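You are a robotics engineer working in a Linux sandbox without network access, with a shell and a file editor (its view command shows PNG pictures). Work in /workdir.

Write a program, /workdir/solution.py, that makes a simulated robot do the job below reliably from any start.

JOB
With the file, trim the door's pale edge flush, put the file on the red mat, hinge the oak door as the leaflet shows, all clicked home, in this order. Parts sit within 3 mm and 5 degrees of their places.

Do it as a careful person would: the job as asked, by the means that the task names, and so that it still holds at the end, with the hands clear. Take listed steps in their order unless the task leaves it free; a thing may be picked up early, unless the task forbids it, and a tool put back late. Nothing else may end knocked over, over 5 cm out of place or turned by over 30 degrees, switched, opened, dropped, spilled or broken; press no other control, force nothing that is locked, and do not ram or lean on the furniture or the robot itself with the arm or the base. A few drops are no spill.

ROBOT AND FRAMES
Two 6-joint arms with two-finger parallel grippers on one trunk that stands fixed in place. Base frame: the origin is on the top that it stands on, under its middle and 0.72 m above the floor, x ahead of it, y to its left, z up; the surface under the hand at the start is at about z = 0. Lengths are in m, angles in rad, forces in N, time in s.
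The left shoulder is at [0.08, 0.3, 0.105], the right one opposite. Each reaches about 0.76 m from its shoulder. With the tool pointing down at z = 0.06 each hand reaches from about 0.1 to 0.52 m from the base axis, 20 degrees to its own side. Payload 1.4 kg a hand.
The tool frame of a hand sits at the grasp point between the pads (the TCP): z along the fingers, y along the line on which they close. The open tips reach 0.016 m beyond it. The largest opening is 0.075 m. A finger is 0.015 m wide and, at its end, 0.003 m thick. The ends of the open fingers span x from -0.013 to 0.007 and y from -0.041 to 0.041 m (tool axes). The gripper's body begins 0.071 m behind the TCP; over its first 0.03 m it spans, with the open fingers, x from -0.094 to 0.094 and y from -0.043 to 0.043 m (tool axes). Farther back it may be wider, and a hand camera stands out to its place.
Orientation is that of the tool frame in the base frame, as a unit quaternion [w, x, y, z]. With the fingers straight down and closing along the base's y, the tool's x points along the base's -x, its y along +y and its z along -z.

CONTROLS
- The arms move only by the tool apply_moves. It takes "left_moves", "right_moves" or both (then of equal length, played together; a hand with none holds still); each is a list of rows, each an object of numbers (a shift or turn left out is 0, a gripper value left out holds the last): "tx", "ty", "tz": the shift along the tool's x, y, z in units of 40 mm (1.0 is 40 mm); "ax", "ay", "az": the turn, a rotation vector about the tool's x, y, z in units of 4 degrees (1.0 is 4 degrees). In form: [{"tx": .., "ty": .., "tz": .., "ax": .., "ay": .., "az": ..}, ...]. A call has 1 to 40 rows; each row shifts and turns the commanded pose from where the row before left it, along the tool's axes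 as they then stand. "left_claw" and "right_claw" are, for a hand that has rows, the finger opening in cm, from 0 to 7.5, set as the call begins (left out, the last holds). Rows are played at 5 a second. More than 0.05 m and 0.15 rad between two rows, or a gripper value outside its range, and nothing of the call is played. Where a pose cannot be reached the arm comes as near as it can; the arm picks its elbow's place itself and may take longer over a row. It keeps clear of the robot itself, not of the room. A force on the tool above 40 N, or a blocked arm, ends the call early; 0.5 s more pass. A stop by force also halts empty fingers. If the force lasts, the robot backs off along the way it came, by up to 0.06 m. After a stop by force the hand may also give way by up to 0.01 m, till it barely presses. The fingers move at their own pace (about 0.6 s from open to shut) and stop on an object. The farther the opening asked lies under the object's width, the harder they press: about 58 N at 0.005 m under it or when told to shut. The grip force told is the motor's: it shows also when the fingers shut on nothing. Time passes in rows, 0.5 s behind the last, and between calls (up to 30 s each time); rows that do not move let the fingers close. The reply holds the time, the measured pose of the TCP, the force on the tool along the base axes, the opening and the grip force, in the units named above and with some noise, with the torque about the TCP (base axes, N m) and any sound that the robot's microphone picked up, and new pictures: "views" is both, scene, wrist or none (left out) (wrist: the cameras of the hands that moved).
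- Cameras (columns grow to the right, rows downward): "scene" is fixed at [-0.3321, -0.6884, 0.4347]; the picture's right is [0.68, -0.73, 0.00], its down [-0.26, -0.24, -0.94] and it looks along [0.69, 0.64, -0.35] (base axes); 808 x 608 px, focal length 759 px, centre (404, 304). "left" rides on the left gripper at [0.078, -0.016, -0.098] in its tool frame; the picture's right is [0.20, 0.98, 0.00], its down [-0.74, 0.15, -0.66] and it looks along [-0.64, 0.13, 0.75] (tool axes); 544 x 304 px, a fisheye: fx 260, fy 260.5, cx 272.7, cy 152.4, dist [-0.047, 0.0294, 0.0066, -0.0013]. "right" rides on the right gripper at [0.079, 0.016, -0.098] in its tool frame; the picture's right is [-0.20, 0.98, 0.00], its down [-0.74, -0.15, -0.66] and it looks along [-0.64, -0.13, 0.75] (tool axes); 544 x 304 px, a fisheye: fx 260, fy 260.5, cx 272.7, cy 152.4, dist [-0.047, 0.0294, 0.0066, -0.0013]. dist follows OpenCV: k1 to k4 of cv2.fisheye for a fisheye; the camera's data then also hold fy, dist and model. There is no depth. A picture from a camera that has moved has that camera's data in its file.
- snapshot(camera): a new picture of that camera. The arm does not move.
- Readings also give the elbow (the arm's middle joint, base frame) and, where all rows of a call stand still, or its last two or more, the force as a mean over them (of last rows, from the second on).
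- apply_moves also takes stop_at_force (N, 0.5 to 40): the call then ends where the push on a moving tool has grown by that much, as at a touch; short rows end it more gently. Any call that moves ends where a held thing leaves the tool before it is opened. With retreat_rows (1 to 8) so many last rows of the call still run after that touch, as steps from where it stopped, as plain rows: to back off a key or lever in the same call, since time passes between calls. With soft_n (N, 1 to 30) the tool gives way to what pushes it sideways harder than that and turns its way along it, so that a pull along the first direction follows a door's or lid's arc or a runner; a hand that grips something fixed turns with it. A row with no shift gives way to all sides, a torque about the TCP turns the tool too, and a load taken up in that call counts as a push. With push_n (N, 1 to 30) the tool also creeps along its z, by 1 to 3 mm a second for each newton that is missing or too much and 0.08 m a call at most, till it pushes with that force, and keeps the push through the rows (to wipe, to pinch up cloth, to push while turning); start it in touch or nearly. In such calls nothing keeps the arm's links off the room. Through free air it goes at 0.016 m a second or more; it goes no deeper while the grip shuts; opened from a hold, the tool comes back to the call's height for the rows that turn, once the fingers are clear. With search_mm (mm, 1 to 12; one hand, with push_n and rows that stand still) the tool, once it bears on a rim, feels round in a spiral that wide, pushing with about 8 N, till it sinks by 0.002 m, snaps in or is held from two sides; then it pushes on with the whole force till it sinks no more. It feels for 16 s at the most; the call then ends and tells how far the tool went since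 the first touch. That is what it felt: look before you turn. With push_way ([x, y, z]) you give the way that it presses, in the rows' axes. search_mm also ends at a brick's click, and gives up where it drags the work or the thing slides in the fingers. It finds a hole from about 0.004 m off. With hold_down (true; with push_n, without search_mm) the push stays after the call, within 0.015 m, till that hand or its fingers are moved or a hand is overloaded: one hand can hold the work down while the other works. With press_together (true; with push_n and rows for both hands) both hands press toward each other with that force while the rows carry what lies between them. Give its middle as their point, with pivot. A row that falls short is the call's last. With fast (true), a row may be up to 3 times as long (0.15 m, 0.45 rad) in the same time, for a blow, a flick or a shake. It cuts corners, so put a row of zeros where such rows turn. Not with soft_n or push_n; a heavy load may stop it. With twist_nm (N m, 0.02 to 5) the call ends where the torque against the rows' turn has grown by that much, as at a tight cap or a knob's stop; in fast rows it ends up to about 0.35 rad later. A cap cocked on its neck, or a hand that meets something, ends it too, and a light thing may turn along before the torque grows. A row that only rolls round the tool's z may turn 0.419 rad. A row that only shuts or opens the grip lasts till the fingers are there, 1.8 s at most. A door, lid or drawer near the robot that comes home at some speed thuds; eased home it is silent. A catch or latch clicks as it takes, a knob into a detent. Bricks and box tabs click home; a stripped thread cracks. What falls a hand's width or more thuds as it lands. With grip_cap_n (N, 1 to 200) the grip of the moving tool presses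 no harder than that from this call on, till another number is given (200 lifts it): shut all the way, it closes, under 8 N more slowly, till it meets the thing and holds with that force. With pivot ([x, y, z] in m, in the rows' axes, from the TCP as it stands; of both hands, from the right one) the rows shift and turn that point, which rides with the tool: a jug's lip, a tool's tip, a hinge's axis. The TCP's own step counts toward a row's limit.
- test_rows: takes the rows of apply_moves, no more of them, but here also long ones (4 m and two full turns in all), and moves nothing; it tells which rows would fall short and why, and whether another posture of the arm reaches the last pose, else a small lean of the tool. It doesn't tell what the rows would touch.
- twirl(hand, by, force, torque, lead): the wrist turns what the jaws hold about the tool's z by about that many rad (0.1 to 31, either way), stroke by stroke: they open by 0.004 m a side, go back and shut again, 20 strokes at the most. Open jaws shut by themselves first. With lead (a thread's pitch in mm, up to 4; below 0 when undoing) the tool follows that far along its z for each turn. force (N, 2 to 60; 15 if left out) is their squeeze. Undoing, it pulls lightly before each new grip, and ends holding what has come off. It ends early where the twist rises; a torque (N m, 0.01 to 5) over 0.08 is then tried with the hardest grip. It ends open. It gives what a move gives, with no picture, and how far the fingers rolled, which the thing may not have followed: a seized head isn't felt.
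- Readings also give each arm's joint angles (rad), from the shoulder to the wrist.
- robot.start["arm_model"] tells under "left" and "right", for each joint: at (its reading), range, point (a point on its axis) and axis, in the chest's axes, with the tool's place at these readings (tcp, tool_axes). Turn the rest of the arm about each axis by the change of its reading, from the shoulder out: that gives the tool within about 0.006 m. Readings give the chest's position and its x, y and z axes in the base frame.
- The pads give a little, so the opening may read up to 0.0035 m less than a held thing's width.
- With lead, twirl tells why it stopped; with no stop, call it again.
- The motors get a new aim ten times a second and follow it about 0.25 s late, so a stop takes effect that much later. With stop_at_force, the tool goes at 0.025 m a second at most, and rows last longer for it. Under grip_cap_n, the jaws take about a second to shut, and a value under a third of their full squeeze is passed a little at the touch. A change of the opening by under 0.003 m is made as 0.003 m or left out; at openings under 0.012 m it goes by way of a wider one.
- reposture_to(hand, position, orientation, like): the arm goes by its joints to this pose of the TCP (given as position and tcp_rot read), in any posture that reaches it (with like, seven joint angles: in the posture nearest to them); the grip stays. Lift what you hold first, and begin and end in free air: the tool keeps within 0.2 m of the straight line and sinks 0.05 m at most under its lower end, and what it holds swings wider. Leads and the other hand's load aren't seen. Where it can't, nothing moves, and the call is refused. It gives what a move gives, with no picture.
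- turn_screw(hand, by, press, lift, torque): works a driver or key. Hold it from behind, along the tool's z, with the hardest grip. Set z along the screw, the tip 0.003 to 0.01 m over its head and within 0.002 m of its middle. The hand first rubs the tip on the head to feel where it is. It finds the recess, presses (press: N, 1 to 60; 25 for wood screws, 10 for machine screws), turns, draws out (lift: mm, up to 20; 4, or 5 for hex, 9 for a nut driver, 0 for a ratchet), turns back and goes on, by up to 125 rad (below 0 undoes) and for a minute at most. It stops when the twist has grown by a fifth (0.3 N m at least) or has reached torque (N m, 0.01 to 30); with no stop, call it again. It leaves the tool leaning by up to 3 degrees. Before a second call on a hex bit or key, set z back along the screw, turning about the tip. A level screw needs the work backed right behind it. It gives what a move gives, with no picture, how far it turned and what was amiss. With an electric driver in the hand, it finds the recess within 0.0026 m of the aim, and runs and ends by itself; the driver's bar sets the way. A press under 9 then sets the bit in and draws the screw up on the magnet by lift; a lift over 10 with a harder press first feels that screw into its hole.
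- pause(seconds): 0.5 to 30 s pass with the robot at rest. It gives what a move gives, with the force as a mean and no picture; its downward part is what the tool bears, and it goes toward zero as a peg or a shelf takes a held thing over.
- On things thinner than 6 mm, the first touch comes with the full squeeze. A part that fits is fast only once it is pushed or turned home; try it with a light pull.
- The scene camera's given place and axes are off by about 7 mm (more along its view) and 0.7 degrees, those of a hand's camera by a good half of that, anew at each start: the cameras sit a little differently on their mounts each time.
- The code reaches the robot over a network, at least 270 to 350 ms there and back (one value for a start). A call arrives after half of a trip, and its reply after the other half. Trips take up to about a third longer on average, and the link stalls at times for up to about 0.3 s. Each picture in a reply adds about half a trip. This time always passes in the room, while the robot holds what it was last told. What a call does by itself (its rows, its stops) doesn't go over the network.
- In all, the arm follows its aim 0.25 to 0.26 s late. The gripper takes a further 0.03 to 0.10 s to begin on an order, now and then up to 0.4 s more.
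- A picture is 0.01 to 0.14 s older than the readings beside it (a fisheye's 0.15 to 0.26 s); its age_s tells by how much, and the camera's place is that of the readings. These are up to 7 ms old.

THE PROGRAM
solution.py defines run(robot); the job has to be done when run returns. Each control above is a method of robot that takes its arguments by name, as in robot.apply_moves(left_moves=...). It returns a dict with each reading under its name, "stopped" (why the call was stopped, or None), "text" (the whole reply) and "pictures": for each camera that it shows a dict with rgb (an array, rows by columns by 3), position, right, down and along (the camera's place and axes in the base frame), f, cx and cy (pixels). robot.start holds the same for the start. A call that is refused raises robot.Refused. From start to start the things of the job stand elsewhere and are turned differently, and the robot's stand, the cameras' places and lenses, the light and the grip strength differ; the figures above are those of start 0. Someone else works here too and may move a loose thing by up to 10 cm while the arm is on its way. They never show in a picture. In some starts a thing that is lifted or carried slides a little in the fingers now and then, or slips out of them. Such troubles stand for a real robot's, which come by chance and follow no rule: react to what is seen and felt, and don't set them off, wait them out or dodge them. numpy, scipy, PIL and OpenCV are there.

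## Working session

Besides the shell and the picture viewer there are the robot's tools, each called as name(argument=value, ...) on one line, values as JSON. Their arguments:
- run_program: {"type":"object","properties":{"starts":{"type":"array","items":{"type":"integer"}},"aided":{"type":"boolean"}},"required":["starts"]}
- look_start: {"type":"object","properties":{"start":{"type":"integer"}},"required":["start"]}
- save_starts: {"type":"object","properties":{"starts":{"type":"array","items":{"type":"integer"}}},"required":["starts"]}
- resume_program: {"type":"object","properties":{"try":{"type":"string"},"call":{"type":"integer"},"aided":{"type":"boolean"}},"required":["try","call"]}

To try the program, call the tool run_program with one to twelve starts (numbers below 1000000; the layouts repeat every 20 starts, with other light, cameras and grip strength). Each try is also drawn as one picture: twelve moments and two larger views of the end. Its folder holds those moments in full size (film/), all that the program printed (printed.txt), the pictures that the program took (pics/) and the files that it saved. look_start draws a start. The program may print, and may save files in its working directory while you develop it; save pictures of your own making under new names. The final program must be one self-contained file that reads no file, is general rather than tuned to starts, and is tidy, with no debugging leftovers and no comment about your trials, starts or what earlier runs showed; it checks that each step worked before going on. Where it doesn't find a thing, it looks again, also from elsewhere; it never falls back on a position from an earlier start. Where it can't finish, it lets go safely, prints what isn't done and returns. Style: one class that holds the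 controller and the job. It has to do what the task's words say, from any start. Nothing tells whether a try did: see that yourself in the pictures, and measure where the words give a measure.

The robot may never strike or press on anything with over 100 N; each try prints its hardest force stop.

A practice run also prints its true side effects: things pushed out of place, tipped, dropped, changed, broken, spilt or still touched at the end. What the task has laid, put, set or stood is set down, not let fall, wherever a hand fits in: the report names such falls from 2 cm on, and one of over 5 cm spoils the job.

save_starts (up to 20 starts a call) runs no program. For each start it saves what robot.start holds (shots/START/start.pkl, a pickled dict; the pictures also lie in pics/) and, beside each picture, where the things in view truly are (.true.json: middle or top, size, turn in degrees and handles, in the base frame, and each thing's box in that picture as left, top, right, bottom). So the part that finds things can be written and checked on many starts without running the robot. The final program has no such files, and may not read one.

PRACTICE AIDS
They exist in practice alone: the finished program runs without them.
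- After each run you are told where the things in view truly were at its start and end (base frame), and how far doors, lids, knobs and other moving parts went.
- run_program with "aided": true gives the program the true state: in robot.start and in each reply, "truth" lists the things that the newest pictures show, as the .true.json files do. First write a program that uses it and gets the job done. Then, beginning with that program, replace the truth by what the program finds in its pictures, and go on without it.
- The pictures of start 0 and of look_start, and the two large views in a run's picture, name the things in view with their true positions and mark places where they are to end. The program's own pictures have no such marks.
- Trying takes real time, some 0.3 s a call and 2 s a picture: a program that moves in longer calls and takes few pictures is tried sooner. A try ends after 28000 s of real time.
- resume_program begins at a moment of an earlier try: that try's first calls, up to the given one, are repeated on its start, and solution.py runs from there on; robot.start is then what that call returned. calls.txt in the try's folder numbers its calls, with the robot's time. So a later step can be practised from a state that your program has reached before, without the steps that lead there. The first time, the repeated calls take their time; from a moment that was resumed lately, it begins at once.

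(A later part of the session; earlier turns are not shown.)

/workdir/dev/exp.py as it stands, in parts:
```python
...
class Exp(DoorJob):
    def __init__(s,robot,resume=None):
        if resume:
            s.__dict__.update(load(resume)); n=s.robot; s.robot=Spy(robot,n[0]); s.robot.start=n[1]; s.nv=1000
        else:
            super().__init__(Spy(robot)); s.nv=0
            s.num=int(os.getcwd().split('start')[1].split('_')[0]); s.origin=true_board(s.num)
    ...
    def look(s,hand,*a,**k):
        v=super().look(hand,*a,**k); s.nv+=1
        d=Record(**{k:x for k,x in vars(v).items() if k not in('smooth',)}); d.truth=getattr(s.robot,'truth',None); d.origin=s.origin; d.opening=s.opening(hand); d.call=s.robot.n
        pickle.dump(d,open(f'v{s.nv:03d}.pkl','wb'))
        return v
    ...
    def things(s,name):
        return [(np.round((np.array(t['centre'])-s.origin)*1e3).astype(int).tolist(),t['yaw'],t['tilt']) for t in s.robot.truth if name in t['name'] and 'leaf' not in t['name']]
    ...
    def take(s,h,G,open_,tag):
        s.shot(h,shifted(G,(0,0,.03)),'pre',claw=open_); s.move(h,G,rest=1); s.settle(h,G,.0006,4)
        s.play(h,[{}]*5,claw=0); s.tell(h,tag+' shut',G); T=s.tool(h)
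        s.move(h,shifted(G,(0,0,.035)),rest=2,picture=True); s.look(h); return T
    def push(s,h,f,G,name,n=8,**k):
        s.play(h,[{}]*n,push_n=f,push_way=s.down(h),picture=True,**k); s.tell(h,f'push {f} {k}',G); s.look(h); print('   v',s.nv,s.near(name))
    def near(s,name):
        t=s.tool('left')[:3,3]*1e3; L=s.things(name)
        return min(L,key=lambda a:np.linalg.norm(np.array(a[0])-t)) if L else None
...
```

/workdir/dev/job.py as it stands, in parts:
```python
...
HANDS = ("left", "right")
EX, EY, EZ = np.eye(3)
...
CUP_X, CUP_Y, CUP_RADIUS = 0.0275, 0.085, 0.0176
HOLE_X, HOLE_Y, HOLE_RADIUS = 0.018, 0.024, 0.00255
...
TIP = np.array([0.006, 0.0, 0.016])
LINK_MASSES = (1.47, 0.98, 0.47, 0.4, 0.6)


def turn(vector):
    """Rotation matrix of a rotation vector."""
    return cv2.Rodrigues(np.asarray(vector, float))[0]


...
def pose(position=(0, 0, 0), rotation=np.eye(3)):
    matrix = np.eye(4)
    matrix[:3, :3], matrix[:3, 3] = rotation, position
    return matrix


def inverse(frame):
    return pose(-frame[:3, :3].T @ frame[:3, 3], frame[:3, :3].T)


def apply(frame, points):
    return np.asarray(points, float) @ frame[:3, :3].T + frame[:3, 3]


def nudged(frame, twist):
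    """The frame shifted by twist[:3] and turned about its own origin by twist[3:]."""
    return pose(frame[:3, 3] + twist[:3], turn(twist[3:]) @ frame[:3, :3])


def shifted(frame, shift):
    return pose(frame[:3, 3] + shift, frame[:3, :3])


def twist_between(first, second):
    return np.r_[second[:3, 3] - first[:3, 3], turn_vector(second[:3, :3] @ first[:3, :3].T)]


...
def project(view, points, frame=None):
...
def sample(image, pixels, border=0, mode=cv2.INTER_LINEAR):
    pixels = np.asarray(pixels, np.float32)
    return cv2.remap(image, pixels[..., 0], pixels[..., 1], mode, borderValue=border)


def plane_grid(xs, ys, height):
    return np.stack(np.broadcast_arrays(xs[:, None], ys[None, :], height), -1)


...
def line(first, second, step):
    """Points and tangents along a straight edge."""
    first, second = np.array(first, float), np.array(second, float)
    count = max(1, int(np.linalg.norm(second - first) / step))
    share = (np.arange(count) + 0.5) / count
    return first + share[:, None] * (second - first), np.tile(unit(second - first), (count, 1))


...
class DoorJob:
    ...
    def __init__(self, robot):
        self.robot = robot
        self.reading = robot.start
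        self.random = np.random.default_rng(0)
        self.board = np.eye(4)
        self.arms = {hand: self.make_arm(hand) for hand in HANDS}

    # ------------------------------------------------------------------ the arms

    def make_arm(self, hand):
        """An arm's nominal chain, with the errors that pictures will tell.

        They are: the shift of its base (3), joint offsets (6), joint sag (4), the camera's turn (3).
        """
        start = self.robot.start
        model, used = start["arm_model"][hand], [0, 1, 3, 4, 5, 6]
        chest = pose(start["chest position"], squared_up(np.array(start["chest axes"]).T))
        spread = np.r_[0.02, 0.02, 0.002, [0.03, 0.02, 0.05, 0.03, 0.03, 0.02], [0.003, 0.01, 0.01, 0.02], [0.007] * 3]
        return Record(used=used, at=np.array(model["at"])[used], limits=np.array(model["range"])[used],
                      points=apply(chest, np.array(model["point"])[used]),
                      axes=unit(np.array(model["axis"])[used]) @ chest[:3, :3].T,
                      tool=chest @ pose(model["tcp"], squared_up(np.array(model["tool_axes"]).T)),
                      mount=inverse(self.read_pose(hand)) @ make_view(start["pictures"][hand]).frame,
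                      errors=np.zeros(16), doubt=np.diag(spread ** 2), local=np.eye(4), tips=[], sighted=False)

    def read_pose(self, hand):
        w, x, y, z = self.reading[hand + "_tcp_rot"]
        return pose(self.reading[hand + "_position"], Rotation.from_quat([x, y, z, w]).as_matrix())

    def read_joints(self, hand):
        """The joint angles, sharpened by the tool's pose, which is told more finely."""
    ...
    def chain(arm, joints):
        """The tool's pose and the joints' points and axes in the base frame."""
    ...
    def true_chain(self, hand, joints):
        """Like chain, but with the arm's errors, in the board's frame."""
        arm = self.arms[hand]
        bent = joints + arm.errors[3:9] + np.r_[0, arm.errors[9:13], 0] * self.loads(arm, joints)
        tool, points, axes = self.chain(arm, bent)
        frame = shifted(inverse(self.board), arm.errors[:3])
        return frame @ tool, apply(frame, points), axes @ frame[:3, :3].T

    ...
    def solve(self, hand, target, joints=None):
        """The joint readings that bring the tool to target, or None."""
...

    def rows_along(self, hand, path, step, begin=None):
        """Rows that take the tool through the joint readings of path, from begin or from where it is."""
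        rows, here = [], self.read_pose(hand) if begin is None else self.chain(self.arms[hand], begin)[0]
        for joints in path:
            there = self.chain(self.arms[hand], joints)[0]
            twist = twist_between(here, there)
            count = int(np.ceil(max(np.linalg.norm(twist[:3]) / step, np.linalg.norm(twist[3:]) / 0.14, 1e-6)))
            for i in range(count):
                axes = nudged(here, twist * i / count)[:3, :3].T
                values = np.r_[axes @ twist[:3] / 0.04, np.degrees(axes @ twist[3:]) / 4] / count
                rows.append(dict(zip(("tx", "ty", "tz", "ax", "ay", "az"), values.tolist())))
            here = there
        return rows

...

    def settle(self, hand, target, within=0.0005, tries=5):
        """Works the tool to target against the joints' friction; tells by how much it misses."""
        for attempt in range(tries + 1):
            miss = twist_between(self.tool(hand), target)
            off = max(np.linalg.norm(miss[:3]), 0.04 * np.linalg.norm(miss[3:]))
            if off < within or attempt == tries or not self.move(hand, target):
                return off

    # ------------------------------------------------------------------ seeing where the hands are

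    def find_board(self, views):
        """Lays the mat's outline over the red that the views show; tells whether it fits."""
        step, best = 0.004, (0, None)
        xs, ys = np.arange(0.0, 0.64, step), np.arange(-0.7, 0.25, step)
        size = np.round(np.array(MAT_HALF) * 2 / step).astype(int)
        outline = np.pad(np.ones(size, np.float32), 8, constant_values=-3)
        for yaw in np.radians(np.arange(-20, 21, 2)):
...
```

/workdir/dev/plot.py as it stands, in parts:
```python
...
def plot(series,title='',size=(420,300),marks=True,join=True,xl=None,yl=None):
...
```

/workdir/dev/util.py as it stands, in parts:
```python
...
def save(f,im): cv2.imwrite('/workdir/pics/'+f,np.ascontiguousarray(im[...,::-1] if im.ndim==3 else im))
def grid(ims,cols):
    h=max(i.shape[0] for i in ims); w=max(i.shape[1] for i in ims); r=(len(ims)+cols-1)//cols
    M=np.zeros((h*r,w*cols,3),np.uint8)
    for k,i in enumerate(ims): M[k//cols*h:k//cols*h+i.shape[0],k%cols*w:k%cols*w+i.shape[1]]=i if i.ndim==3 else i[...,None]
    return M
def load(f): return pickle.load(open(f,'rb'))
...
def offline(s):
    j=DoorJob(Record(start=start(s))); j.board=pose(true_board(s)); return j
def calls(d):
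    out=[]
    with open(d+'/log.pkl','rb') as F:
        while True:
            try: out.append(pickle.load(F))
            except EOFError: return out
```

```bash
cd /workdir; head -20 runs/017_start46/printed.txt
```

```text
[0.   0.   0.01 0.  ]
view 1001 pre 0.72 [ 0.2 -0.3  0.4]
37 pin shut ('miss', [3.3, 0.1, -0.3, 0.1, -0.5, 0.1]) F [-0.03, -0.23, 0.31] w 0.0112 51.1 
checkpoint held call 39
f0 [-0.1  0.7 -0.3] [-0.1  0.9 -0.2] [-0.2  0.3  2.4] [ 0.6 -0.  -0.1] 
f1 [ 0.1  1.2 -0.3] [ 0.   0.9 -0.3] [ 0.6 -0.5  5. ] [ 0.5 -0.1 -0.1] 
f2 [ 0.1  1.8 -0.4] [-0.   1.  -0.3] [ 0.1 -0.   5.1] [ 0.5 -0.2 -0. ] 
f4 [ 0.1  1.8 -0.6] [-0.   1.  -0.3] [ 0.5 -0.3  7.3] [ 0.5 -0.2 -0. ] 
f8 [-0.1  2.  -0.9] [-0.1  0.9 -0.2] [-0.2 -0.1  9.8] [ 0.5 -0.2  0.1] 
f14 [-0.6  1.4 -1.8] [ 0.1  0.9 -0.3] [ 0.6 -0.1 15.8] [ 0.5 -0.1 -0.1] 
f20 [-0.6  1.9 -2.6] [ 0.1  0.9 -0.4] [-0.5  0.1 21.4] [ 0.6 -0.   0. ] 
f8 [ 0.   1.9 -1. ] [ 0.   0.9 -0.3] [-0.8 -0.1  9.5] [ 0.5 -0.1  0. ] 
f2 [ 0.4  1.6 -0.7] [ 0.1  0.9 -0.3] [-0.8  0.2  3.9] [ 0.5 -0.2  0. ] 
f0 [ 0.5  1.3 -0.5] [ 0.1  0.8 -0.3] [-0.5  0.2  2. ] [ 0.4 -0.2 -0. ] 
up [-1.4  2.6 -0.2] None [-0.9  0.3 -0.4] [0.6 0.2 0. ] 
f1.5 y0 [-1.5  2.1 -0.6] None [-0.7  0.6  4. ] [0.6 0.2 0. ] 
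f1.5 y3 [-1.   3.1 -0.6] None [ 0.1 -0.7  4.9] [0.6 0.2 0.1] 
f1.5 y6 [-0.9  3.8 -0.4] None [-0.  -1.5  5.2] [0.1 0.3 0.1] 
f1.5 y9 [-0.5  4.  -0.4] None [-0.  -1.9  4.8] [-0.6  0.3  0. ] 
f1.5 y12 [-0.3  6.1 -0.5] None [ 0.5 -2.1  3.8] [-0.6  0.3 -0. ] 
```

```bash
cd /workdir/dev; python -c "
from util import *; from plot import *
R=load('/workdir/runs/017_start46/rec.pkl'); j=offline(6); arm=j.arms['left']; K=np.array([80,80,80,10,10,10.])
A=[];B=[]
for tag,T,f,aim,q,t,tr,F,M in R:
    t,p,a=j.chain(arm,q); J=np.vstack([np.cross(a,t[:3,3]-p).T,a.T]); A.append(np.degrees(aim-q)); B.append(np.degrees(-J.T@np.r_[F,M]/K))
A=np.array(A);B=np.array(B)
for i in range(6):
    c=np.polyfit(A[:,i],B[:,i],1); print(i,c,(B[:,i]-A[:,i]).std().round(2),(B[:,i]-np.polyval(c,A[:,i])).std().round(2),A[:,i].std().round(2))
save('a.png',grid([plot([(A[:,i],B[:,i]-A[:,i])],f'joint {i}') for i in range(6)],3))
"
```

```text
0 [ 0.53 -0.01] 0.18 0.11 0.3
1 [0.74 0.59] 0.52 0.47 0.82
2 [0.97 0.61] 0.22 0.21 0.75
3 [ 1.47 -0.33] 1.49 1.44 0.76
4 [1.14 0.7 ] 0.49 0.48 0.68
5 [ 0.67 -0.08] 0.23 0.18 0.41
```

View /workdir/pics/a.png

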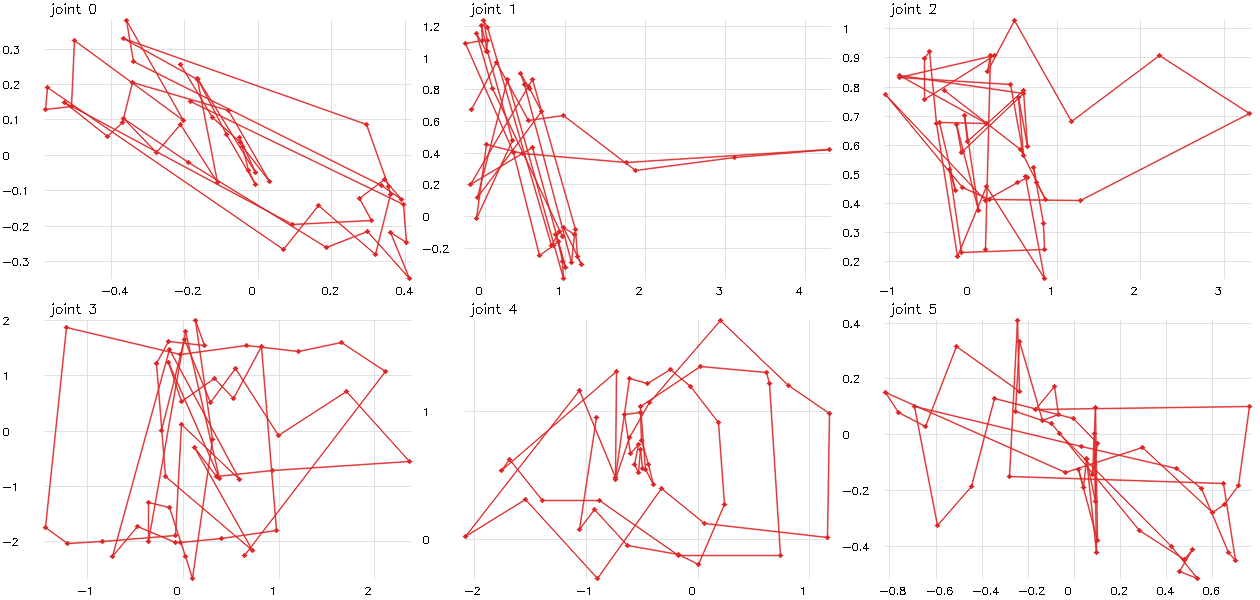

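```bash
cd /workdir/dev; python -c "
from util import *; from plot import *
import exp
R=[r for r in load('/workdir/runs/016_start46/rec.pkl') if r[3] is not None]
j=offline(6); j.__dict__.update(load('/workdir/runs/015_start46/ck_hinge.pkl')); arm=j.arms['left']; arm.local=np.eye(4)
print(np.degrees(arm.errors[3:9]),arm.errors[9:13]*1e3)
q=np.degrees([r[1] for r in R]); t=np.degrees([j.solve('left',r[3],r[1]) for r in R])
save('a.png',grid([plot([(q[:,i]-q[0,i],t[:,i]-q[:,i])],f'joint {i} true-read') for i in range(6)],3))
"
```

```text
[-1.82 -0.83 -0.54  0.61  1.19 -1.24] [0.94 3.22 7.92 0.24]
```

View /workdir/pics/a.png

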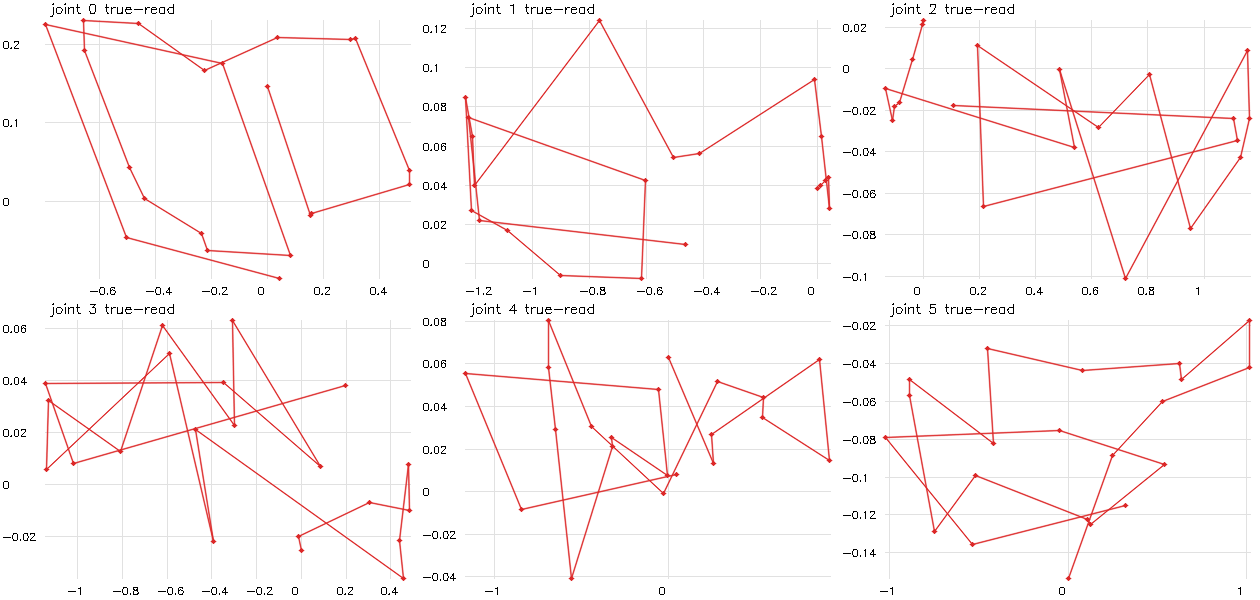

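```bash
cd /workdir
python - <<'E'
import re
s=open('dev/job.py').read()
s=s.replace('''LINK_MASSES = (1.47, 0.98, 0.47, 0.4, 0.6)
''','''
# The joints: the masses that they carry (kg), their stiffness (N m / rad), how far friction lets
# them trail their aim, and half the play of the first one's gear.
LINK_MASSES = (1.47, 0.98, 0.47, 0.4, 0.6)
STIFFNESS = np.array([80.0, 80.0, 80.0, 10.0, 10.0, 10.0])
TRAIL = np.radians([0.17, 0.45, 0.5, 0.22, 0.25, 0.22])
PLAY = np.radians(0.12)
''')
s=s.replace('''        self.arms = {hand: self.make_arm(hand) for hand in HANDS}
''','''        self.arms = {hand: self.make_arm(hand) for hand in HANDS}
        for hand, arm in self.arms.items():
            arm.aim = self.read_joints(hand)
''')
s=s.replace("local=np.eye(4), tips=[], sighted=False)","local=np.eye(4), tips=[], sighted=False,\n                      play=0.0)")
s=s.replace('''        tool, points, axes = self.chain(arm, bent)
        frame''','''        bent[0] += arm.play
        tool, points, axes = self.chain(arm, bent)
        frame''')
a=s.index('    def rows_along'); b=s.index('    def settle')
s=s[:a]+'''    def send(self, hand, aims, step, rest=0, claw=None, picture=False, **options):
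        """Leads the arm's aim through these joint angles; tells whether all rows ran."""
        arm, rows = self.arms[hand], []
        here = self.chain(arm, arm.aim)[0]
        for aim in aims:
            there = self.chain(arm, aim)[0]
            twist = twist_between(here, there)
            count = int(np.ceil(max(np.linalg.norm(twist[:3]) / step, np.linalg.norm(twist[3:]) / 0.14, 1e-6)))
            for i in range(count):
                axes = nudged(here, twist * i / count)[:3, :3].T
                values = np.r_[axes @ twist[:3] / 0.04, np.degrees(axes @ twist[3:]) / 4] / count
                rows.append(dict(zip(("tx", "ty", "tz", "ax", "ay", "az"), values.tolist())))
            here, arm.aim = there, aim
        rows += [{}] * rest
        if claw is not None:
            options[hand + "_claw"] = float(np.clip(claw * 100, 0, 7.5))
        for first in range(0, len(rows), 40):
            views = "wrist" if picture and first + 40 >= len(rows) else "none"
            before = self.read_joints(hand)
            self.reading = self.robot.apply_moves(**{hand + "_moves": rows[first:first + 40]}, views=views, **options)
            arm.play = np.clip(arm.play + before[0] - self.read_joints(hand)[0], -PLAY, PLAY)
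            if self.reading["stopped"] or "out of reach" in self.reading["text"]:
                arm.aim = self.read_joints(hand)
                return False
        return True

    def follow(self, hand, path, step, **options):
        """Takes the arm through free air along these joint readings, leading each joint by its friction."""
        arm, here, aims = self.arms[hand], self.read_joints(hand), []
        side, play = np.clip((arm.aim - here) / TRAIL, -1, 1), arm.play
        for there in path:
            share = np.clip((there - here) / np.radians(0.1), -1, 1)
            side, play = side * (1 - abs(share)) + share, play * (1 - abs(share[0])) - share[0] * PLAY
            aims.append(there + side * TRAIL + np.eye(6)[0] * (arm.play - play))
            here = there
        done = self.send(hand, aims, step, **options)
        here = self.read_joints(hand)
        arm.aim = here + np.clip(arm.aim - here, -1.3 * TRAIL, 1.3 * TRAIL)
        return done

    def move(self, hand, *targets, step=0.03, **options):
        """Straight moves from target to target."""
        path = [self.read_joints(hand)]
        for target in targets:
            path.append(self.solve(hand, target, path[-1]))
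            if path[-1] is None:
                return False
        return self.follow(hand, path[1:], step, **options)

    def swing(self, hand, *stations, **options):
        """A move by the joints, through the joint readings of stations."""
        path, here = [], self.read_joints(hand)
        for there in stations:
            count = int(np.ceil(max(np.abs(there - here).max() / 0.09, 1)))
            path += list(np.linspace(here, there, count + 1)[1:])
            here = there
        return self.follow(hand, path, 0.045, **options)

    def press(self, hand, spot, stages, **options):
        """A row for each stage, a tool pose and a force: the joints' give makes that force at the tool's spot."""
        joints, aims = self.read_joints(hand), []
        for target, force in stages:
            joints = self.solve(hand, target, joints)
            if joints is None:
                return False
            _, points, axes = self.true_chain(hand, joints)
            aims.append(joints + np.cross(axes, apply(target, spot) - points) @ force / STIFFNESS)
        return self.send(hand, aims, 0.03, **options)

'''+s[b:]
open('dev/job.py','w').write(s)
s=open('dev/exp.py').read()
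s=s[:s.index("    def push(s,h")]+'''    def near(s,name,h='left'):
        t=s.tool(h)[:3,3]*1e3; L=s.things(name)
        return min(L,key=lambda a:np.linalg.norm(np.array(a[0])-t)) if L else None
'''
s=s.replace("s.nv=1000\n","s.nv=1000; s.reading=robot.start\n            for h,a in s.arms.items():\n                if not hasattr(a,'aim'): a.play=0.; a.aim=s.read_joints(h)\n")
s=s.replace("s.play(h,[{}]*5,claw=0)","s.send(h,[],1,rest=5,claw=0)")
open('dev/exp.py','w').write(s)
E
cat > solution.py <<'E'
import sys; sys.path.insert(0,'/workdir/dev')
from exp import *
def run(robot):
    j=Exp(robot,resume='/workdir/runs/017_start46/ck_held.pkl')
    h='left'; arm=j.arms[h]; rng=np.random.default_rng(1)
    M=np.array((HOLE_X,CUP_Y+HOLE_Y,.053)); r=.0025; lead=np.array((-r,0,0)); spot=apply(j.held,lead)
    def at(p,th): return pose(M+p,turn(-EY*np.radians(th)))@pose(-lead)@inverse(j.held)
    def where(): return ((apply(j.tool(h),spot)-M)*1e3).round(1)
    j.move(h,shifted(j.tool(h),(0,0,.02)),at((0,0,.025),0))
    for trial in range(12):
        th=(20,10,0)[trial%3]; off=np.r_[rng.normal(size=2)*.001,0]; x0=np.array((0,0,0)) if th else lead
        n0=j.robot.n
        j.move(h,at(off+x0+(0,0,.012),th),at(off+x0+(0,0,.003),th),rest=2,picture=True); j.look(h); w0=where()
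        j.settle(h,at(off+x0+(0,0,.002),th),.0006,3); w1=where(); n1=j.robot.n-n0
        j.press(h,spot,[(at(off+x0,th),np.array((0,0,-f))) for f in (2,3,4)],rest=2,picture=True); j.look(h); w2=where()
        st=[]
        for k in range(16):
            st.append((at(off+x0-(r*k/15 if th else 0,0,0),th),np.array((-2.5*min(1,k/12) if th else 2.2*np.cos(k*np.pi/3.3),2.*np.sin(k*np.pi/2+np.pi/4)*1.4*(1 if th else .8),-4))))
        j.press(h,spot,st,rest=1); w3=where()
        p=np.r_[w3[:2]*1e-3,0]
        st=[(at(p,th*(1-min(1,k/7))),np.array((-1.5*(k<8)*(th>0),1.2*np.sin(k*np.pi/2+np.pi/4)*1.4*(k<13),-4))) for k in range(14)]
        j.press(h,spot,st,rest=2,picture=True); j.look(h); w4=where()
        print(trial,th,(off[:2]*1e3).round(1),'hover',w0,n1,w1,'land',w2,'drag',w3,'up',w4,j.reading['left_mean force'],j.near('pin'),j.near('hinge'))
        p=np.r_[w4[:2]*1e-3,0]
        j.press(h,spot,[(at(p+(0,0,w4[2]*1e-3+.002*k),0),np.array((.7*(-1)**k,.7*(-1)**(k//2),2))) for k in range(9)])
E
```

```text
(no output)
```

resume_program(try="017_start46", call=39, aided=true)

```text
start 46: the program ran to its end; ended at 293 s after 90 calls; force stops 0; side effects: hd pin0 is still touched; picture: runs/018_start46/film.png
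truly, at the start (base frame, m): file middle [0.369, -0.275, 0.028], turned 30.0 degrees; small oak door middle [0.319, 0.03, 0.041], turned -90.0 degrees; red mat top [0.369, -0.275, 0.021], turned -90.0 degrees; cup hinge middle [0.275, 0.265, 0.023], turned -90.0 degrees; cup hinge middle [0.275, 0.365, 0.023], turned -90.0 degrees; expanding pin middle [0.369, 0.24, 0.017], turned -90.0 degrees; expanding pin middle [0.369, 0.285, 0.017], turned -90.0 degrees; arm cover middle [0.444, 0.265, 0.019], turned -90.0 degrees; expanding pin middle [0.369, 0.33, 0.017], turned -90.0 degrees; expanding pin middle [0.369, 0.375, 0.017], turned -90.0 degrees; arm cover middle [0.444, 0.315, 0.019], turned -90.0 degrees; press leaflet middle [0.644, 0.255, 0.133], turned -90.0 degrees; hinge leaflet middle [0.644, -0.195, 0.133], turned -90.0 degrees; door job board middle [0.369, 0.03, 0.021], turned -90.0 degrees
truly, at the end (base frame, m): file middle [0.369, -0.275, 0.028], turned 30.0 degrees; small oak door middle [0.319, 0.03, 0.041], turned -90.0 degrees; red mat top [0.369, -0.275, 0.021], turned -90.0 degrees; cup hinge middle [0.416, 0.132, 0.056], turned -51.0 degrees; cup hinge middle [0.275, 0.365, 0.023], turned -90.0 degrees; expanding pin middle [0.389, 0.141, 0.074], turned -90.0 degrees; expanding pin middle [0.369, 0.285, 0.017], turned -90.0 degrees; arm cover middle [0.444, 0.265, 0.019], turned -90.0 degrees; expanding pin middle [0.369, 0.33, 0.017], turned -90.0 degrees; expanding pin middle [0.369, 0.375, 0.017], turned -90.0 degrees; arm cover middle [0.444, 0.315, 0.019], turned -90.0 degrees; door job board middle [0.369, 0.03, 0.021], turned -90.0 degrees; press leaflet middle [0.644, 0.255, 0.133], turned -90.0 degrees; hinge leaflet middle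 [0.644, -0.195, 0.133], turned -90.0 degrees; white spirit bottle middle [0.81, 0.01, 0.122], turned 70.0 degrees
0 20 [0.3 0.8] hover [-2.8  0.7 -0.9] 4 [2.1 1.  3.1] land [-2.2  2.6 -0.8] drag [-4.2  0.2 -1.2] up [-6.4  1.8 -0.3] [-1.49, 0.66, 3.23] ([15, 111, 64], -90.0, 1) ([53, 87, 56], -87.0, 0)
1 10 [ 0.3 -1.3] hover [-2.3 -1.  -1. ] 4 [ 0.2 -0.7  1.3] land [-1.7 -0.1 -0.9] drag [-11.5  -7.   -3.1] up [-14.9  -8.2  -3.2] [-1.07, 0.32, 1.23] ([6, 101, 61], -90.0, 0) ([49, 99, 56], -59.0, 0)
2 0 [0.9 0.4] hover [-1.5  1.7  4.9] 4 [-1.6  0.5  1.7] land [-3.9  2.2 -3.2] drag [-4.  -1.  -3.3] up [-3.2 -0.5 -3.6] [0.3, 0.63, 3.03] ([18, 109, 61], -90.0, 0) ([50, 98, 56], -62.0, 0)
3 20 [-0.5  0.6] hover [-1.9  1.5 -0.6] 4 [-0.6  0.2  1.7] land [-4.3  1.9 -1.8] drag [-7.3  3.  -3.9] up [-13.6   3.5  -3.2] [-0.52, -0.39, 2.57] ([7, 113, 61], -90.0, 1) ([49, 98, 56], -58.0, 0)
4 10 [0.4 0.3] hover [-3.  -0.5 -2. ] 4 [0.7 1.1 2.3] land [-4.4  3.3 -3.5] drag [-7.1  2.1 -3.5] up [-15.    2.9  -3.1] [-1.63, 0.89, 1.55] ([6, 113, 61], -90.0, 1) ([50, 99, 56], -57.0, 0)
5 0 [0.  0.5] hover [-3.1  0.9  3.5] 3 [-2.5  0.5  1.9] land [-5.2  1.7 -3.2] drag [-4.3 -2.  -3.5] up [-3.3 -0.5 -3.6] [0.64, 0.31, 3.01] ([18, 109, 61], -90.0, 0) ([50, 99, 56], -58.0, 0)
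6 20 [-0.7 -0.2] hover [-1.9 -1.1 -1.6] 4 [-1.5  0.3  2.4] land [-7.2  3.3 -3.7] drag [-9.1  2.2 -3.9] up [-15.7   4.2  -3.1] [-1.27, 0.66, 1.26] ([5, 114, 61], -90.0, 1) ([49, 99, 56], -55.0, 0)
7 10 [-0.5  0.6] hover [-2.   0.6 -1.4] 4 [-0.5  0.8  1.8] land [-6.3  3.3 -3.5] drag [-11.5   2.8  -3.5] up [-16.2   3.8  -3.1] [-0.5, -0.07, 0.82] ([5, 114, 61], -90.0, 0) ([49, 99, 56], -55.0, 0)
8 0 [ 0.  -0.3] hover [-3.   0.2  5.2] 2 [-2.3  0.   1.8] land [-4.9  2.3 -3.2] drag [-3.4 -1.  -3.2] up [-3.6 -0.5 -3.4] [-0.12, 0.31, 1.73] ([17, 109, 61], -90.0, 0) ([49, 99, 56], -55.0, 0)
9 20 [-0.8 -0.3] hover [-2.  -0.2  0.5] 3 [-1.  -0.2  1.5] land [-5.4  1.4 -3.7] drag [-7.4  0.2 -3.9] up [-11.9   0.8  -3.2] [-1.14, 0.82, 1.35] ([9, 111, 61], -90.0, 0) ([47, 101, 56], -51.0, 0)
10 10 [ 0.  -0.3] hover [-1.  -0.1 -1.1] 3 [ 0.2 -0.3  2. ] land [-4.7  2.1 -3.5] drag [-4.7 -1.7 -3.9] up [-3.7 -0.5 -3.3] [-0.39, 0.53, 1.37] ([17, 109, 61], -90.0, 1) ([47, 101, 56], -50.0, 0)
11 0 [1.3 1. ] hover [-1.5  1.4  2.7] 2 [-1.8  1.3  2.1] land [-3.6  2.4 -3.2] drag [-3.9 -1.5 -3.2] up [-3.7 -0.5 -3.4] [-0.21, 0.35, 1.56] ([17, 110, 61], -90.0, 1) ([47, 102, 56], -51.0, 0)
```

```bash
cd /workdir/dev; cat > t11.py <<'E'
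from util import *; from plot import *
import sys
d=sys.argv[1]; h='left'; j=offline(6); arm=j.arms[h]; L=calls(d)
def ik(T,q):
    for _ in range(6):
        t,p,a=j.chain(arm,q); J=np.vstack([np.cross(a,t[:3,3]-p).T,a.T]); q=q+np.linalg.solve(J,twist_between(t,T))
    return q
C=None
for n,name,k,o in L[:int(sys.argv[2])]:
    j.reading=o; q=j.read_joints(h)
    if C is None: C=j.read_pose(h); c0=q; q0=q; continue
    rows=k.get(h+'_moves')
    for r in rows: C=C@pose(np.array([r.get(x,0) for x in('tx','ty','tz')])*.04,turn(np.radians(4*np.array([r.get(x,0) for x in('ax','ay','az')]))))
    c=ik(C,q); print(n,len(rows),'lead',np.degrees(c-q).round(2),'dc',np.degrees(c-c0).round(2),'dq',np.degrees(q-q0).round(2),o.get('left_mean force')); c0=c; q0=q
E
python t11.py /workdir/runs/018_start46 42
```

```text
41 6 lead [ 0.22 -0.02  0.88 -0.87  0.68  0.17] dc [  6.2  -16.21  28.47 -29.13  10.97   1.81] dq [  5.98 -16.19  27.59 -28.26  10.29   1.64] [-0.18, 0.08, 0.15]
42 1 lead [-0.15 -0.73  0.49 -0.61  0.51  0.02] dc [-0.69 -0.95  0.11 -0.57  0.03 -0.17] dq [-0.31 -0.24  0.5  -0.83  0.2  -0.02] None
43 1 lead [-0.08 -0.63 -0.11 -0.58  0.37 -0.05] dc [-0.1  -0.01 -0.93  0.44 -0.47 -0.06] dq [-0.18 -0.11 -0.32  0.41 -0.33  0.01] None
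44 1 lead [ 0.06 -0.61  0.07 -0.53  0.31 -0.13] dc [ 0.14  0.    0.   -0.44  0.47 -0.08] dq [ 0.   -0.03 -0.18 -0.48  0.53 -0.01] None
45 5 lead [ 0.01  0.76  1.51  0.76 -0.49 -0.09] dc [ 0.02  1.56  1.81  1.95 -0.95  0.14] dq [ 0.06  0.2   0.37  0.66 -0.14  0.11] [-0.59, 0.23, 3.96]
46 17 lead [ 0.61  0.6   2.    2.53 -3.1   0.54] dc [ 0.95 -0.39  0.77  1.65 -3.16  0.82] dq [ 0.35 -0.24  0.29 -0.13 -0.56  0.19] None
47 16 lead [-0.08  1.17  0.57  0.05 -0.05 -0.04] dc [ -6.18  16.05 -23.46  20.81  -7.1   -2.  ] dq [ -5.48  15.48 -22.03  23.29 -10.15  -1.42] [-1.49, 0.66, 3.23]
48 9 lead [-0.16 -0.57 -0.5  -0.41  0.25 -0.11] dc [-0.26 -2.36 -3.55  2.17  1.09 -0.36] dq [-0.17 -0.62 -2.49  2.63  0.8  -0.3 ] None
49 5 lead [ 0.25  0.08  0.63 -0.87  0.54  0.33] dc [  3.29  -5.86  13.52 -14.04   4.42   1.48] dq [  2.88  -6.52  12.39 -13.59   4.13   1.05] [-0.19, 0.22, 2.03]
50 1 lead [-0.11 -0.95 -0.02 -0.82  0.19  0.13] dc [-0.83 -1.06 -0.78 -0.19 -0.39  0.08] dq [-0.47 -0.03 -0.13 -0.24 -0.04  0.27] None
51 1 lead [-0.02 -1.06 -0.02 -0.76  0.13 -0.13] dc [ 0.08 -0.13  0.    0.   -0.06 -0.44] dq [-0.01 -0.02  0.   -0.05 -0.01 -0.18] None
52 1 lead [-0.03 -0.98 -0.05 -0.57  0.02 -0.06] dc [ 0.11 -0.11  0.    0.2  -0.03  0.12] dq [ 0.12 -0.2   0.04 -0.    0.07  0.05] None
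53 5 lead [-0.14  0.62  0.97  0.66 -0.1  -0.01] dc [ 0.09  1.54  1.72  0.91 -0.13  0.11] dq [ 0.2  -0.06  0.69 -0.32 -0.    0.06] [-0.57, 0.36, 4.72]
54 17 lead [ 0.38  0.52  1.37  1.71 -1.33  0.18] dc [ 1.11 -0.29  0.81  1.86 -3.16  0.8 ] dq [ 0.59 -0.2   0.42  0.81 -1.94  0.61] None
55 16 lead [-0.13  0.44  0.66  0.01  0.39  0.07] dc [ -1.96   7.43 -10.87   9.06  -1.28  -0.27] dq [ -1.45   7.51 -10.17  10.76  -3.    -0.16] [-1.07, 0.32, 1.23]
56 9 lead [-0.06 -0.79  0.11 -0.59  0.34 -0.26] dc [-0.01 -2.33 -3.05  1.74  1.16  0.18] dq [-0.08 -1.1  -2.5   2.33  1.21  0.51] None
57 4 lead [-0.12  0.45  0.77 -0.62 -0.17  0.02] dc [-2.18  2.82  0.78 -1.6  -1.86 -2.18] dq [-2.11  1.58  0.12 -1.58 -1.36 -2.46] [-0.07, -0.13, 0.44]
58 1 lead [ 0.02  0.44  0.19 -0.74 -0.22  0.19] dc [ 0.31  0.41 -0.59 -0.27 -0.17  0.39] dq [ 0.17  0.43 -0.01 -0.14 -0.11  0.22] None
59 1 lead [ 0.02  0.24  0.03 -0.47 -0.24 -0.09] dc [ 0.16 -0.   -0.15  0.25 -0.06 -0.43] dq [ 0.16  0.2   0.   -0.03 -0.04 -0.15] None
60 1 lead [-0.01 -0.4   0.01 -0.31 -0.23  0.11] dc [-0.2  -0.7  -0.03  0.16 -0.02  0.12] dq [-0.16 -0.06 -0.    0.   -0.02 -0.08] None
61 5 lead [-0.05  0.62  0.9  -0.26 -0.01  0.18] dc [-0.01  1.29  1.62 -0.26  0.26  0.1 ] dq [ 0.03  0.28  0.73 -0.31  0.04  0.03] [-0.25, -0.25, 4.16]
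62 17 lead [ 0.33  0.51  0.9  -0.78 -0.95  0.41] dc [ 0.52 -0.01 -0.09 -0.7  -1.7   0.54] dq [ 0.14  0.1  -0.1  -0.18 -0.75  0.31] None
63 16 lead [ 0.17  0.36  1.17 -0.09 -0.03 -0.11] dc [ 0.11 -0.3   0.49  0.61  1.84 -0.13] dq [ 0.27 -0.15  0.22 -0.09  0.92  0.39] [0.3, 0.63, 3.03]
64 9 lead [ 0.05 -0.65 -0.29 -0.15  0.62  0.14] dc [-0.43 -1.78 -3.67  1.8   1.01 -0.29] dq [-0.32 -0.77 -2.21  1.87  0.36 -0.55] None
65 6 lead [ 0.36 -0.01  1.01 -1.04  0.58  0.32] dc [  5.88 -14.94  25.83 -25.87  10.18   1.74] dq [  5.57 -15.58  24.52 -24.99  10.22   1.56] [0.0, -0.09, 0.33]
66 1 lead [ 0.51 -0.84  0.9  -0.92  0.7   0.33] dc [ 0.05 -0.93  0.13 -0.41  0.09  0.  ] dq [-0.1  -0.1   0.25 -0.53 -0.03 -0.  ] None
67 1 lead [ 0.4  -0.8  -0.04 -0.6   0.65  0.26] dc [ 0.14 -0.23 -0.97  0.27  0.12 -0.  ] dq [ 0.25 -0.27 -0.04 -0.04  0.17  0.06] None
68 1 lead [ 0.34 -0.73 -0.06 -0.41  0.77  0.13] dc [-0.37  0.   -0.01  0.17 -0.   -0.22] dq [-0.31 -0.07  0.01 -0.03 -0.12 -0.08] None
69 5 lead [ 0.18  0.7   1.32  0.78 -0.01  0.12] dc [-0.05  1.56  1.8   1.58 -0.89  0.02] dq [ 0.11  0.14  0.42  0.39 -0.11  0.02] [0.08, 0.03, 2.15]
70 17 lead [ 0.87  0.39  1.69  2.05 -3.42  0.8 ] dc [ 1.07 -0.3   0.66  1.66 -3.11  0.87] dq [ 0.37 -0.    0.29  0.39  0.3   0.2 ] None
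71 16 lead [ 0.1   0.57  0.62 -0.75  0.42  0.14] dc [ -6.56  15.29 -22.46  20.51  -7.26  -2.3 ] dq [ -5.79  15.11 -21.39  23.31 -11.1   -1.65] [-0.52, -0.39, 2.57]
72 9 lead [-0.09 -0.66 -0.44 -0.35  0.42 -0.14] dc [-0.03 -3.07 -2.08  1.44  1.15  0.11] dq [ 0.16 -1.84 -1.01  1.04  1.15  0.4 ] None
73 5 lead [ 0.38 -0.16  0.47 -0.84  0.99  0.25] dc [  2.78  -4.57  11.18 -13.11   4.26   0.98] dq [  2.31  -5.07  10.27 -12.62   3.68   0.59] [0.46, -0.16, 0.58]
74 1 lead [ 0.15 -0.87  0.01 -0.72  0.89 -0.04] dc [-0.55 -0.98 -0.78 -0.17  0.41 -0.48] dq [-0.32 -0.27 -0.31 -0.29  0.51 -0.18] None
75 1 lead [ 0.06 -0.69  0.01 -0.35  0.5  -0.01] dc [-0.01 -0.    0.    0.44 -0.19  0.21] dq [ 0.07 -0.18 -0.    0.07  0.2   0.18] None
76 1 lead [ 0.01  0.15  0.03 -0.45  0.1  -0.19] dc [ 0.01  0.91 -0.01  0.03 -0.32 -0.21] dq [ 0.06  0.07 -0.03  0.13  0.08 -0.03] None
77 5 lead [ 0.15  0.7   0.66  0.3  -0.02 -0.04] dc [ 0.2   0.62  1.73  0.67 -0.33  0.19] dq [ 0.06  0.07  1.1  -0.08 -0.2   0.04] [-0.04, 0.2, 2.72]
78 17 lead [ 0.83  0.54  1.3   1.95 -3.06  0.76] dc [ 0.93 -0.38  0.83  1.87 -3.34  0.88] dq [ 0.26 -0.22  0.2   0.22 -0.3   0.08] None
79 16 lead [-0.14  0.3   0.95 -1.3   0.22  0.02] dc [ -3.31   7.52 -10.96   8.87  -1.58  -1.63] dq [ -2.35   7.75 -10.61  12.12  -4.87  -0.89] [-1.63, 0.89, 1.55]
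80 9 lead [ 0.05 -0.88  0.14 -0.43  0.47 -0.06] dc [ 0.13 -3.29 -1.79  1.43  1.26  0.14] dq [-0.05 -2.11 -0.98  0.56  1.01  0.22] None
81 4 lead [-0.1   0.49  0.63 -0.69 -0.12 -0.24] dc [-0.52  3.82 -0.44 -1.13 -1.45 -0.55] dq [-0.38  2.45 -0.94 -0.87 -0.86 -0.38] [-0.07, -0.06, 0.37]
```

```bash
cd /workdir; cat > solution.py <<'E'
import sys; sys.path.insert(0,'/workdir/dev')
from exp import *
def run(robot):
    j=Exp(robot,resume='/workdir/runs/017_start46/ck_held.pkl')
    h='left'; arm=j.arms[h]; rng=np.random.default_rng(2)
    M=np.array((HOLE_X,CUP_Y+HOLE_Y,.053)); spot=j.held[:3,3]
    def at(p): return pose(M+p)@inverse(j.held)
    def where(): return ((apply(j.tool(h),spot)-M)*1e3).round(1)
    j.move(h,shifted(j.tool(h),(0,0,.02)),at((0,0,.025)))
    for trial in range(14):
        off=np.r_[rng.normal(size=2)*.0007,0]
        n0=j.robot.n
        j.move(h,at(off+(0,0,.008)),rest=2,picture=True); j.look(h); w0=where()
        yaw=np.radians(j.near('hinge')[1]+90); hole=turn(EZ*yaw)@(M-(CUP_X,CUP_Y,0))+(CUP_X,CUP_Y,0)-M
        j.move(h,at(hole+off+(0,0,.004)))
        j.settle(h,at(hole+off+(0,0,.0025)),.0006,3); w1=where(); n1=j.robot.n-n0
        q=j.read_joints(h); _,P,A=j.true_chain(h,q); lever=-np.cross(A[1],M-P[1])[2]
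        aim=arm.aim.copy(); aim[1]=q[1]+(w1[2]*1e-3+.001)/lever+1.3*TRAIL[1]
        j.send(h,[aim],.004,rest=2,picture=True); j.look(h); w2=where()
        res=[]
        for amp in (1.6,2.4):
            st=[(at(np.r_[w2[:2]*1e-3,0]),np.array((amp*min(1,k/8,(22-k)/3)*np.sin(k*2*np.pi/6.5),amp*min(1,k/8,(22-k)/3)*np.sin(k*2*np.pi/4.3),-4.5))) for k in range(23)]
            j.press(h,spot,st,rest=1); res.append(where())
            if res[-1][2]<-1.5: break
        if res[-1][2]<-1.5:
            st=[(at((0,0,-.003)),np.array((1.5*min(1,(14-k)/3)*np.sin(k*2*np.pi/6.5),1.5*min(1,(14-k)/3)*np.sin(k*2*np.pi/4.3),-5-k*.2))) for k in range(15)]
            j.press(h,spot,st,rest=1); res.append(where())
        j.send(h,[],1,rest=1,picture=True); j.look(h); w4=where()
        print(trial,'hole',(hole[:2]*1e3).round(1),'hover',w0[2],n1,w1,'land',w2,'wig',*res,'end',w4,j.near('pin')[0],j.near('hinge')[1])
        p=np.r_[w4[:2]*1e-3,0]
        j.press(h,spot,[(at(p+(0,0,w4[2]*1e-3+.0015*k)),np.array((.7*(-1)**k,.7*(-1)**(k//2),2))*(k<8)) for k in range(11)])
        if where()[2]<2: j.move(h,at((0,0,.012)))
E
```

```text
(no output)
```

resume_program(try="017_start46", call=39, aided=true)

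```text
start 46: the program ran to its end; ended at 400 s after 140 calls; force stops 0; side effects: hd pin0 is still touched; picture: runs/019_start46/film.png
truly, at the start (base frame, m): file middle [0.369, -0.275, 0.028], turned 30.0 degrees; small oak door middle [0.319, 0.03, 0.041], turned -90.0 degrees; red mat top [0.369, -0.275, 0.021], turned -90.0 degrees; cup hinge middle [0.275, 0.265, 0.023], turned -90.0 degrees; cup hinge middle [0.275, 0.365, 0.023], turned -90.0 degrees; expanding pin middle [0.369, 0.24, 0.017], turned -90.0 degrees; expanding pin middle [0.369, 0.285, 0.017], turned -90.0 degrees; arm cover middle [0.444, 0.265, 0.019], turned -90.0 degrees; expanding pin middle [0.369, 0.33, 0.017], turned -90.0 degrees; expanding pin middle [0.369, 0.375, 0.017], turned -90.0 degrees; arm cover middle [0.444, 0.315, 0.019], turned -90.0 degrees; press leaflet middle [0.644, 0.255, 0.133], turned -90.0 degrees; hinge leaflet middle [0.644, -0.195, 0.133], turned -90.0 degrees; door job board middle [0.369, 0.03, 0.021], turned -90.0 degrees
truly, at the end (base frame, m): file middle [0.369, -0.275, 0.028], turned 30.0 degrees; small oak door middle [0.319, 0.031, 0.041], turned -90.0 degrees; red mat top [0.369, -0.275, 0.021], turned -90.0 degrees; cup hinge middle [0.419, 0.127, 0.056], turned -63.0 degrees; cup hinge middle [0.275, 0.365, 0.023], turned -90.0 degrees; expanding pin middle [0.387, 0.14, 0.069], turned -90.0 degrees; expanding pin middle [0.369, 0.285, 0.017], turned -90.0 degrees; arm cover middle [0.444, 0.265, 0.019], turned -90.0 degrees; expanding pin middle [0.369, 0.33, 0.017], turned -90.0 degrees; expanding pin middle [0.369, 0.375, 0.017], turned -90.0 degrees; arm cover middle [0.444, 0.315, 0.019], turned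 -90.0 degrees; door job board middle [0.369, 0.03, 0.021], turned -90.0 degrees; press leaflet middle [0.644, 0.255, 0.133], turned -90.0 degrees; hinge leaflet middle [0.644, -0.195, 0.133], turned -90.0 degrees; white spirit bottle middle [0.81, 0.01, 0.122], turned 70.0 degrees
0 hole [0. 0.] hover 4.9 5 [-1.7 -0.1  0.1] land [-1.1  0.5 -1.1] wig [-0.7  0.2 -3.6] [-1.1 -0.  -5.7] end [-0.6 -0.4 -5.2] [18, 109, 59] -90.0
1 hole [0. 0.] hover 5.3 5 [ 0.8 -1.6  3. ] land [ 0.4 -1.8 -0.6] wig [-1.5 -1.1 -3.9] [-1.4 -0.8 -7. ] end [-0.6 -0.5 -6.3] [18, 109, 58] -90.0
2 hole [0. 0.] hover 7.6 5 [2.2 0.7 2.7] land [2.4 1.1 0.5] wig [ 2.1  1.2 -0.5] [ 4.7  0.6 -3.1] [ 4.2  2.1 -3.9] end [ 4.8  2.1 -3.2] [23, 112, 61] -69.0
3 hole [-8. -5.] hover 4.6 3 [-8.6 -4.6  2. ] land [-7.  -4.6  0.6] wig [-7.5 -4.9 -0.5] [-12.5   0.2  -3.5] [-0.6 -0.7 -5.3] end [-0.6 -0.5 -4.3] [18, 109, 60] -49.0
4 hole [-13.2 -11.7] hover 8.4 5 [-12.9 -12.4   3.1] land [-11.4 -12.4   3.2] wig [-14.7 -11.3  -2.9] [-0.9 -1.6 -4.5] end [-0.3 -0.6 -3.9] [18, 109, 60] -90.0
5 hole [0. 0.] hover 10.5 5 [1.3 0.4 2.9] land [ 0.9  0.8 -1.2] wig [-0.3 -0.2 -3. ] [-0.3  0.4 -4.9] end [-0.3 -0.6 -4.4] [19, 109, 60] -90.0
6 hole [0. 0.] hover 9.4 5 [-0.2 -0.5  1.9] land [-0.3  0.3  0.2] wig [-1.1 -0.1 -3.4] [-0.9  0.1 -5.1] end [-0.5 -0.5 -4.5] [18, 110, 60] -90.0
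7 hole [0. 0.] hover 9.1 5 [0.6 0.1 2.6] land [-0.  -0.1 -0.8] wig [-0.9 -0.  -3.7] [-0.8  0.1 -6.6] end [-0.7 -0.5 -6. ] [18, 110, 58] -90.0
8 hole [0. 0.] hover 7.7 5 [ 1.  -0.4  3.7] land [ 0.2  0.4 -0.6] wig [-0.9 -0.2 -3.6] [-0.7  0.  -6.3] end [-0.7 -0.5 -5.9] [18, 110, 58] -90.0
9 hole [0.4 0.2] hover 7.8 4 [ 0.8 -0.5  2.5] land [-0.1 -0.5 -0.6] wig [-1.  -0.8 -3.7] [-0.9 -0.4 -4.9] end [-0.8 -0.6 -4.3] [18, 110, 60] -90.0
10 hole [0. 0.] hover 8.0 3 [0.7 0.4 2.6] land [ 1.4  0.9 -0.3] wig [ 4.5 -0.6 -0.4] [ 4.3  0.  -3.5] [ 4.6  1.4 -4. ] end [ 4.8  0.6 -3.3] [23, 111, 61] -67.0
11 hole [-8.6 -5.6] hover 4.9 5 [-8.1 -5.9  2.3] land [-8.4 -5.  -0.3] wig [-8.  -4.1 -0.3] [-7.4 -3.4 -0.6] end [-7.3 -2.9 -0.3] [11, 107, 64] -67.0
12 hole [-8.6 -5.6] hover 10.2 5 [-9.5 -4.8  1.6] land [-8.9 -5.3 -0.1] wig [-8.1 -5.8 -3.5] [-0.7 -1.  -5.3] end [-0.4 -0.6 -4.3] [19, 109, 60] -91.0
13 hole [0.4 0.2] hover 8.3 4 [ 1.6 -0.7  2.6] land [ 2.  -1.8 -0.3] wig [ 3.3 -2.3 -0.6] [-1.  -0.  -3.4] [-1.3 -0.3 -6.6] end [-0.6 -0.5 -6. ] [19, 110, 58] -63.0
```

```bash
cd /workdir; python - <<'E'
s=open('dev/job.py').read()
s=s.replace("np.clip(arm.aim - here, -1.3 * TRAIL, 1.3 * TRAIL)","np.clip(arm.aim - here, -TRAIL, TRAIL)")
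s=s.replace("TRAIL = np.radians([0.17, 0.45, 0.5, 0.22, 0.25, 0.22])","TRAIL = np.radians([0.18, 0.5, 0.5, 0.22, 0.27, 0.22])")
a=s.index('    # ------------------------------------------------------------------ seeing where')
s=s[:a]+'''    def trim(self, hand, spot, goal, within=0.0004, tries=5):
        """Works the tool's spot over goal with the wrist, which sticks least; the shoulder sets the height."""
        for attempt in range(tries + 1):
            joints = self.read_joints(hand)
            _, points, axes = self.true_chain(hand, joints)
            here = apply(self.tool(hand), spot)
            miss, slopes, change = goal - here, np.cross(axes, here - points).T, np.zeros(6)
            if attempt == tries or (np.linalg.norm(miss[:2]) < within and abs(miss[2]) < 0.0015):
                return miss
            change[[1, 3, 4]] = np.linalg.solve(slopes[:, [1, 3, 4]], miss)
            change[1] *= abs(change[1] * slopes[2, 1]) > 0.001
            self.follow(hand, [joints + change], 0.03)

'''+s[a:]
open('dev/job.py','w').write(s)
E
cd dev; python - <<'E'
from util import *
def ortho(v,x0,x1,y0,y1,z,res=.0001):
    g=plane_grid(np.arange(x1,x0,-res),np.arange(y1,y0,-res),z); im=sample(v.rgb,project(v,g),mode=cv2.INTER_CUBIC)
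    im=(255*(im/255.)**.7).astype(np.uint8)
    for x in np.arange(np.ceil(x0/.005),x1/.005)*.005: r=int((x1-x)/res); cv2.line(im,(0,r),(12,r),(0,255,0)); cv2.putText(im,f'{x*1e3:.0f}',(14,r+4),0,.35,(0,255,0))
    for y in np.arange(np.ceil(y0/.005),y1/.005)*.005: c=int((y1-y)/res); cv2.line(im,(c,0),(c,12),(0,255,0)); cv2.putText(im,f'{y*1e3:.0f}',(c-10,24),0,.35,(0,255,0))
    return im
L=lambda n,r='015_start46':load(f'/workdir/runs/{r}/v{n:03d}.pkl')
ims=[ortho(L(n),.045,.105,.215,.255,.018) for n in (35,36,37)]+[ortho(L(34),.045,.105,.215,.255,.026)]
ims+=[ortho(L(n),.04,.1,.065,.105,.072) for n in (15,33,36,19)]
save('a.png',grid(ims,4))
E
```

```text
(no output)
```

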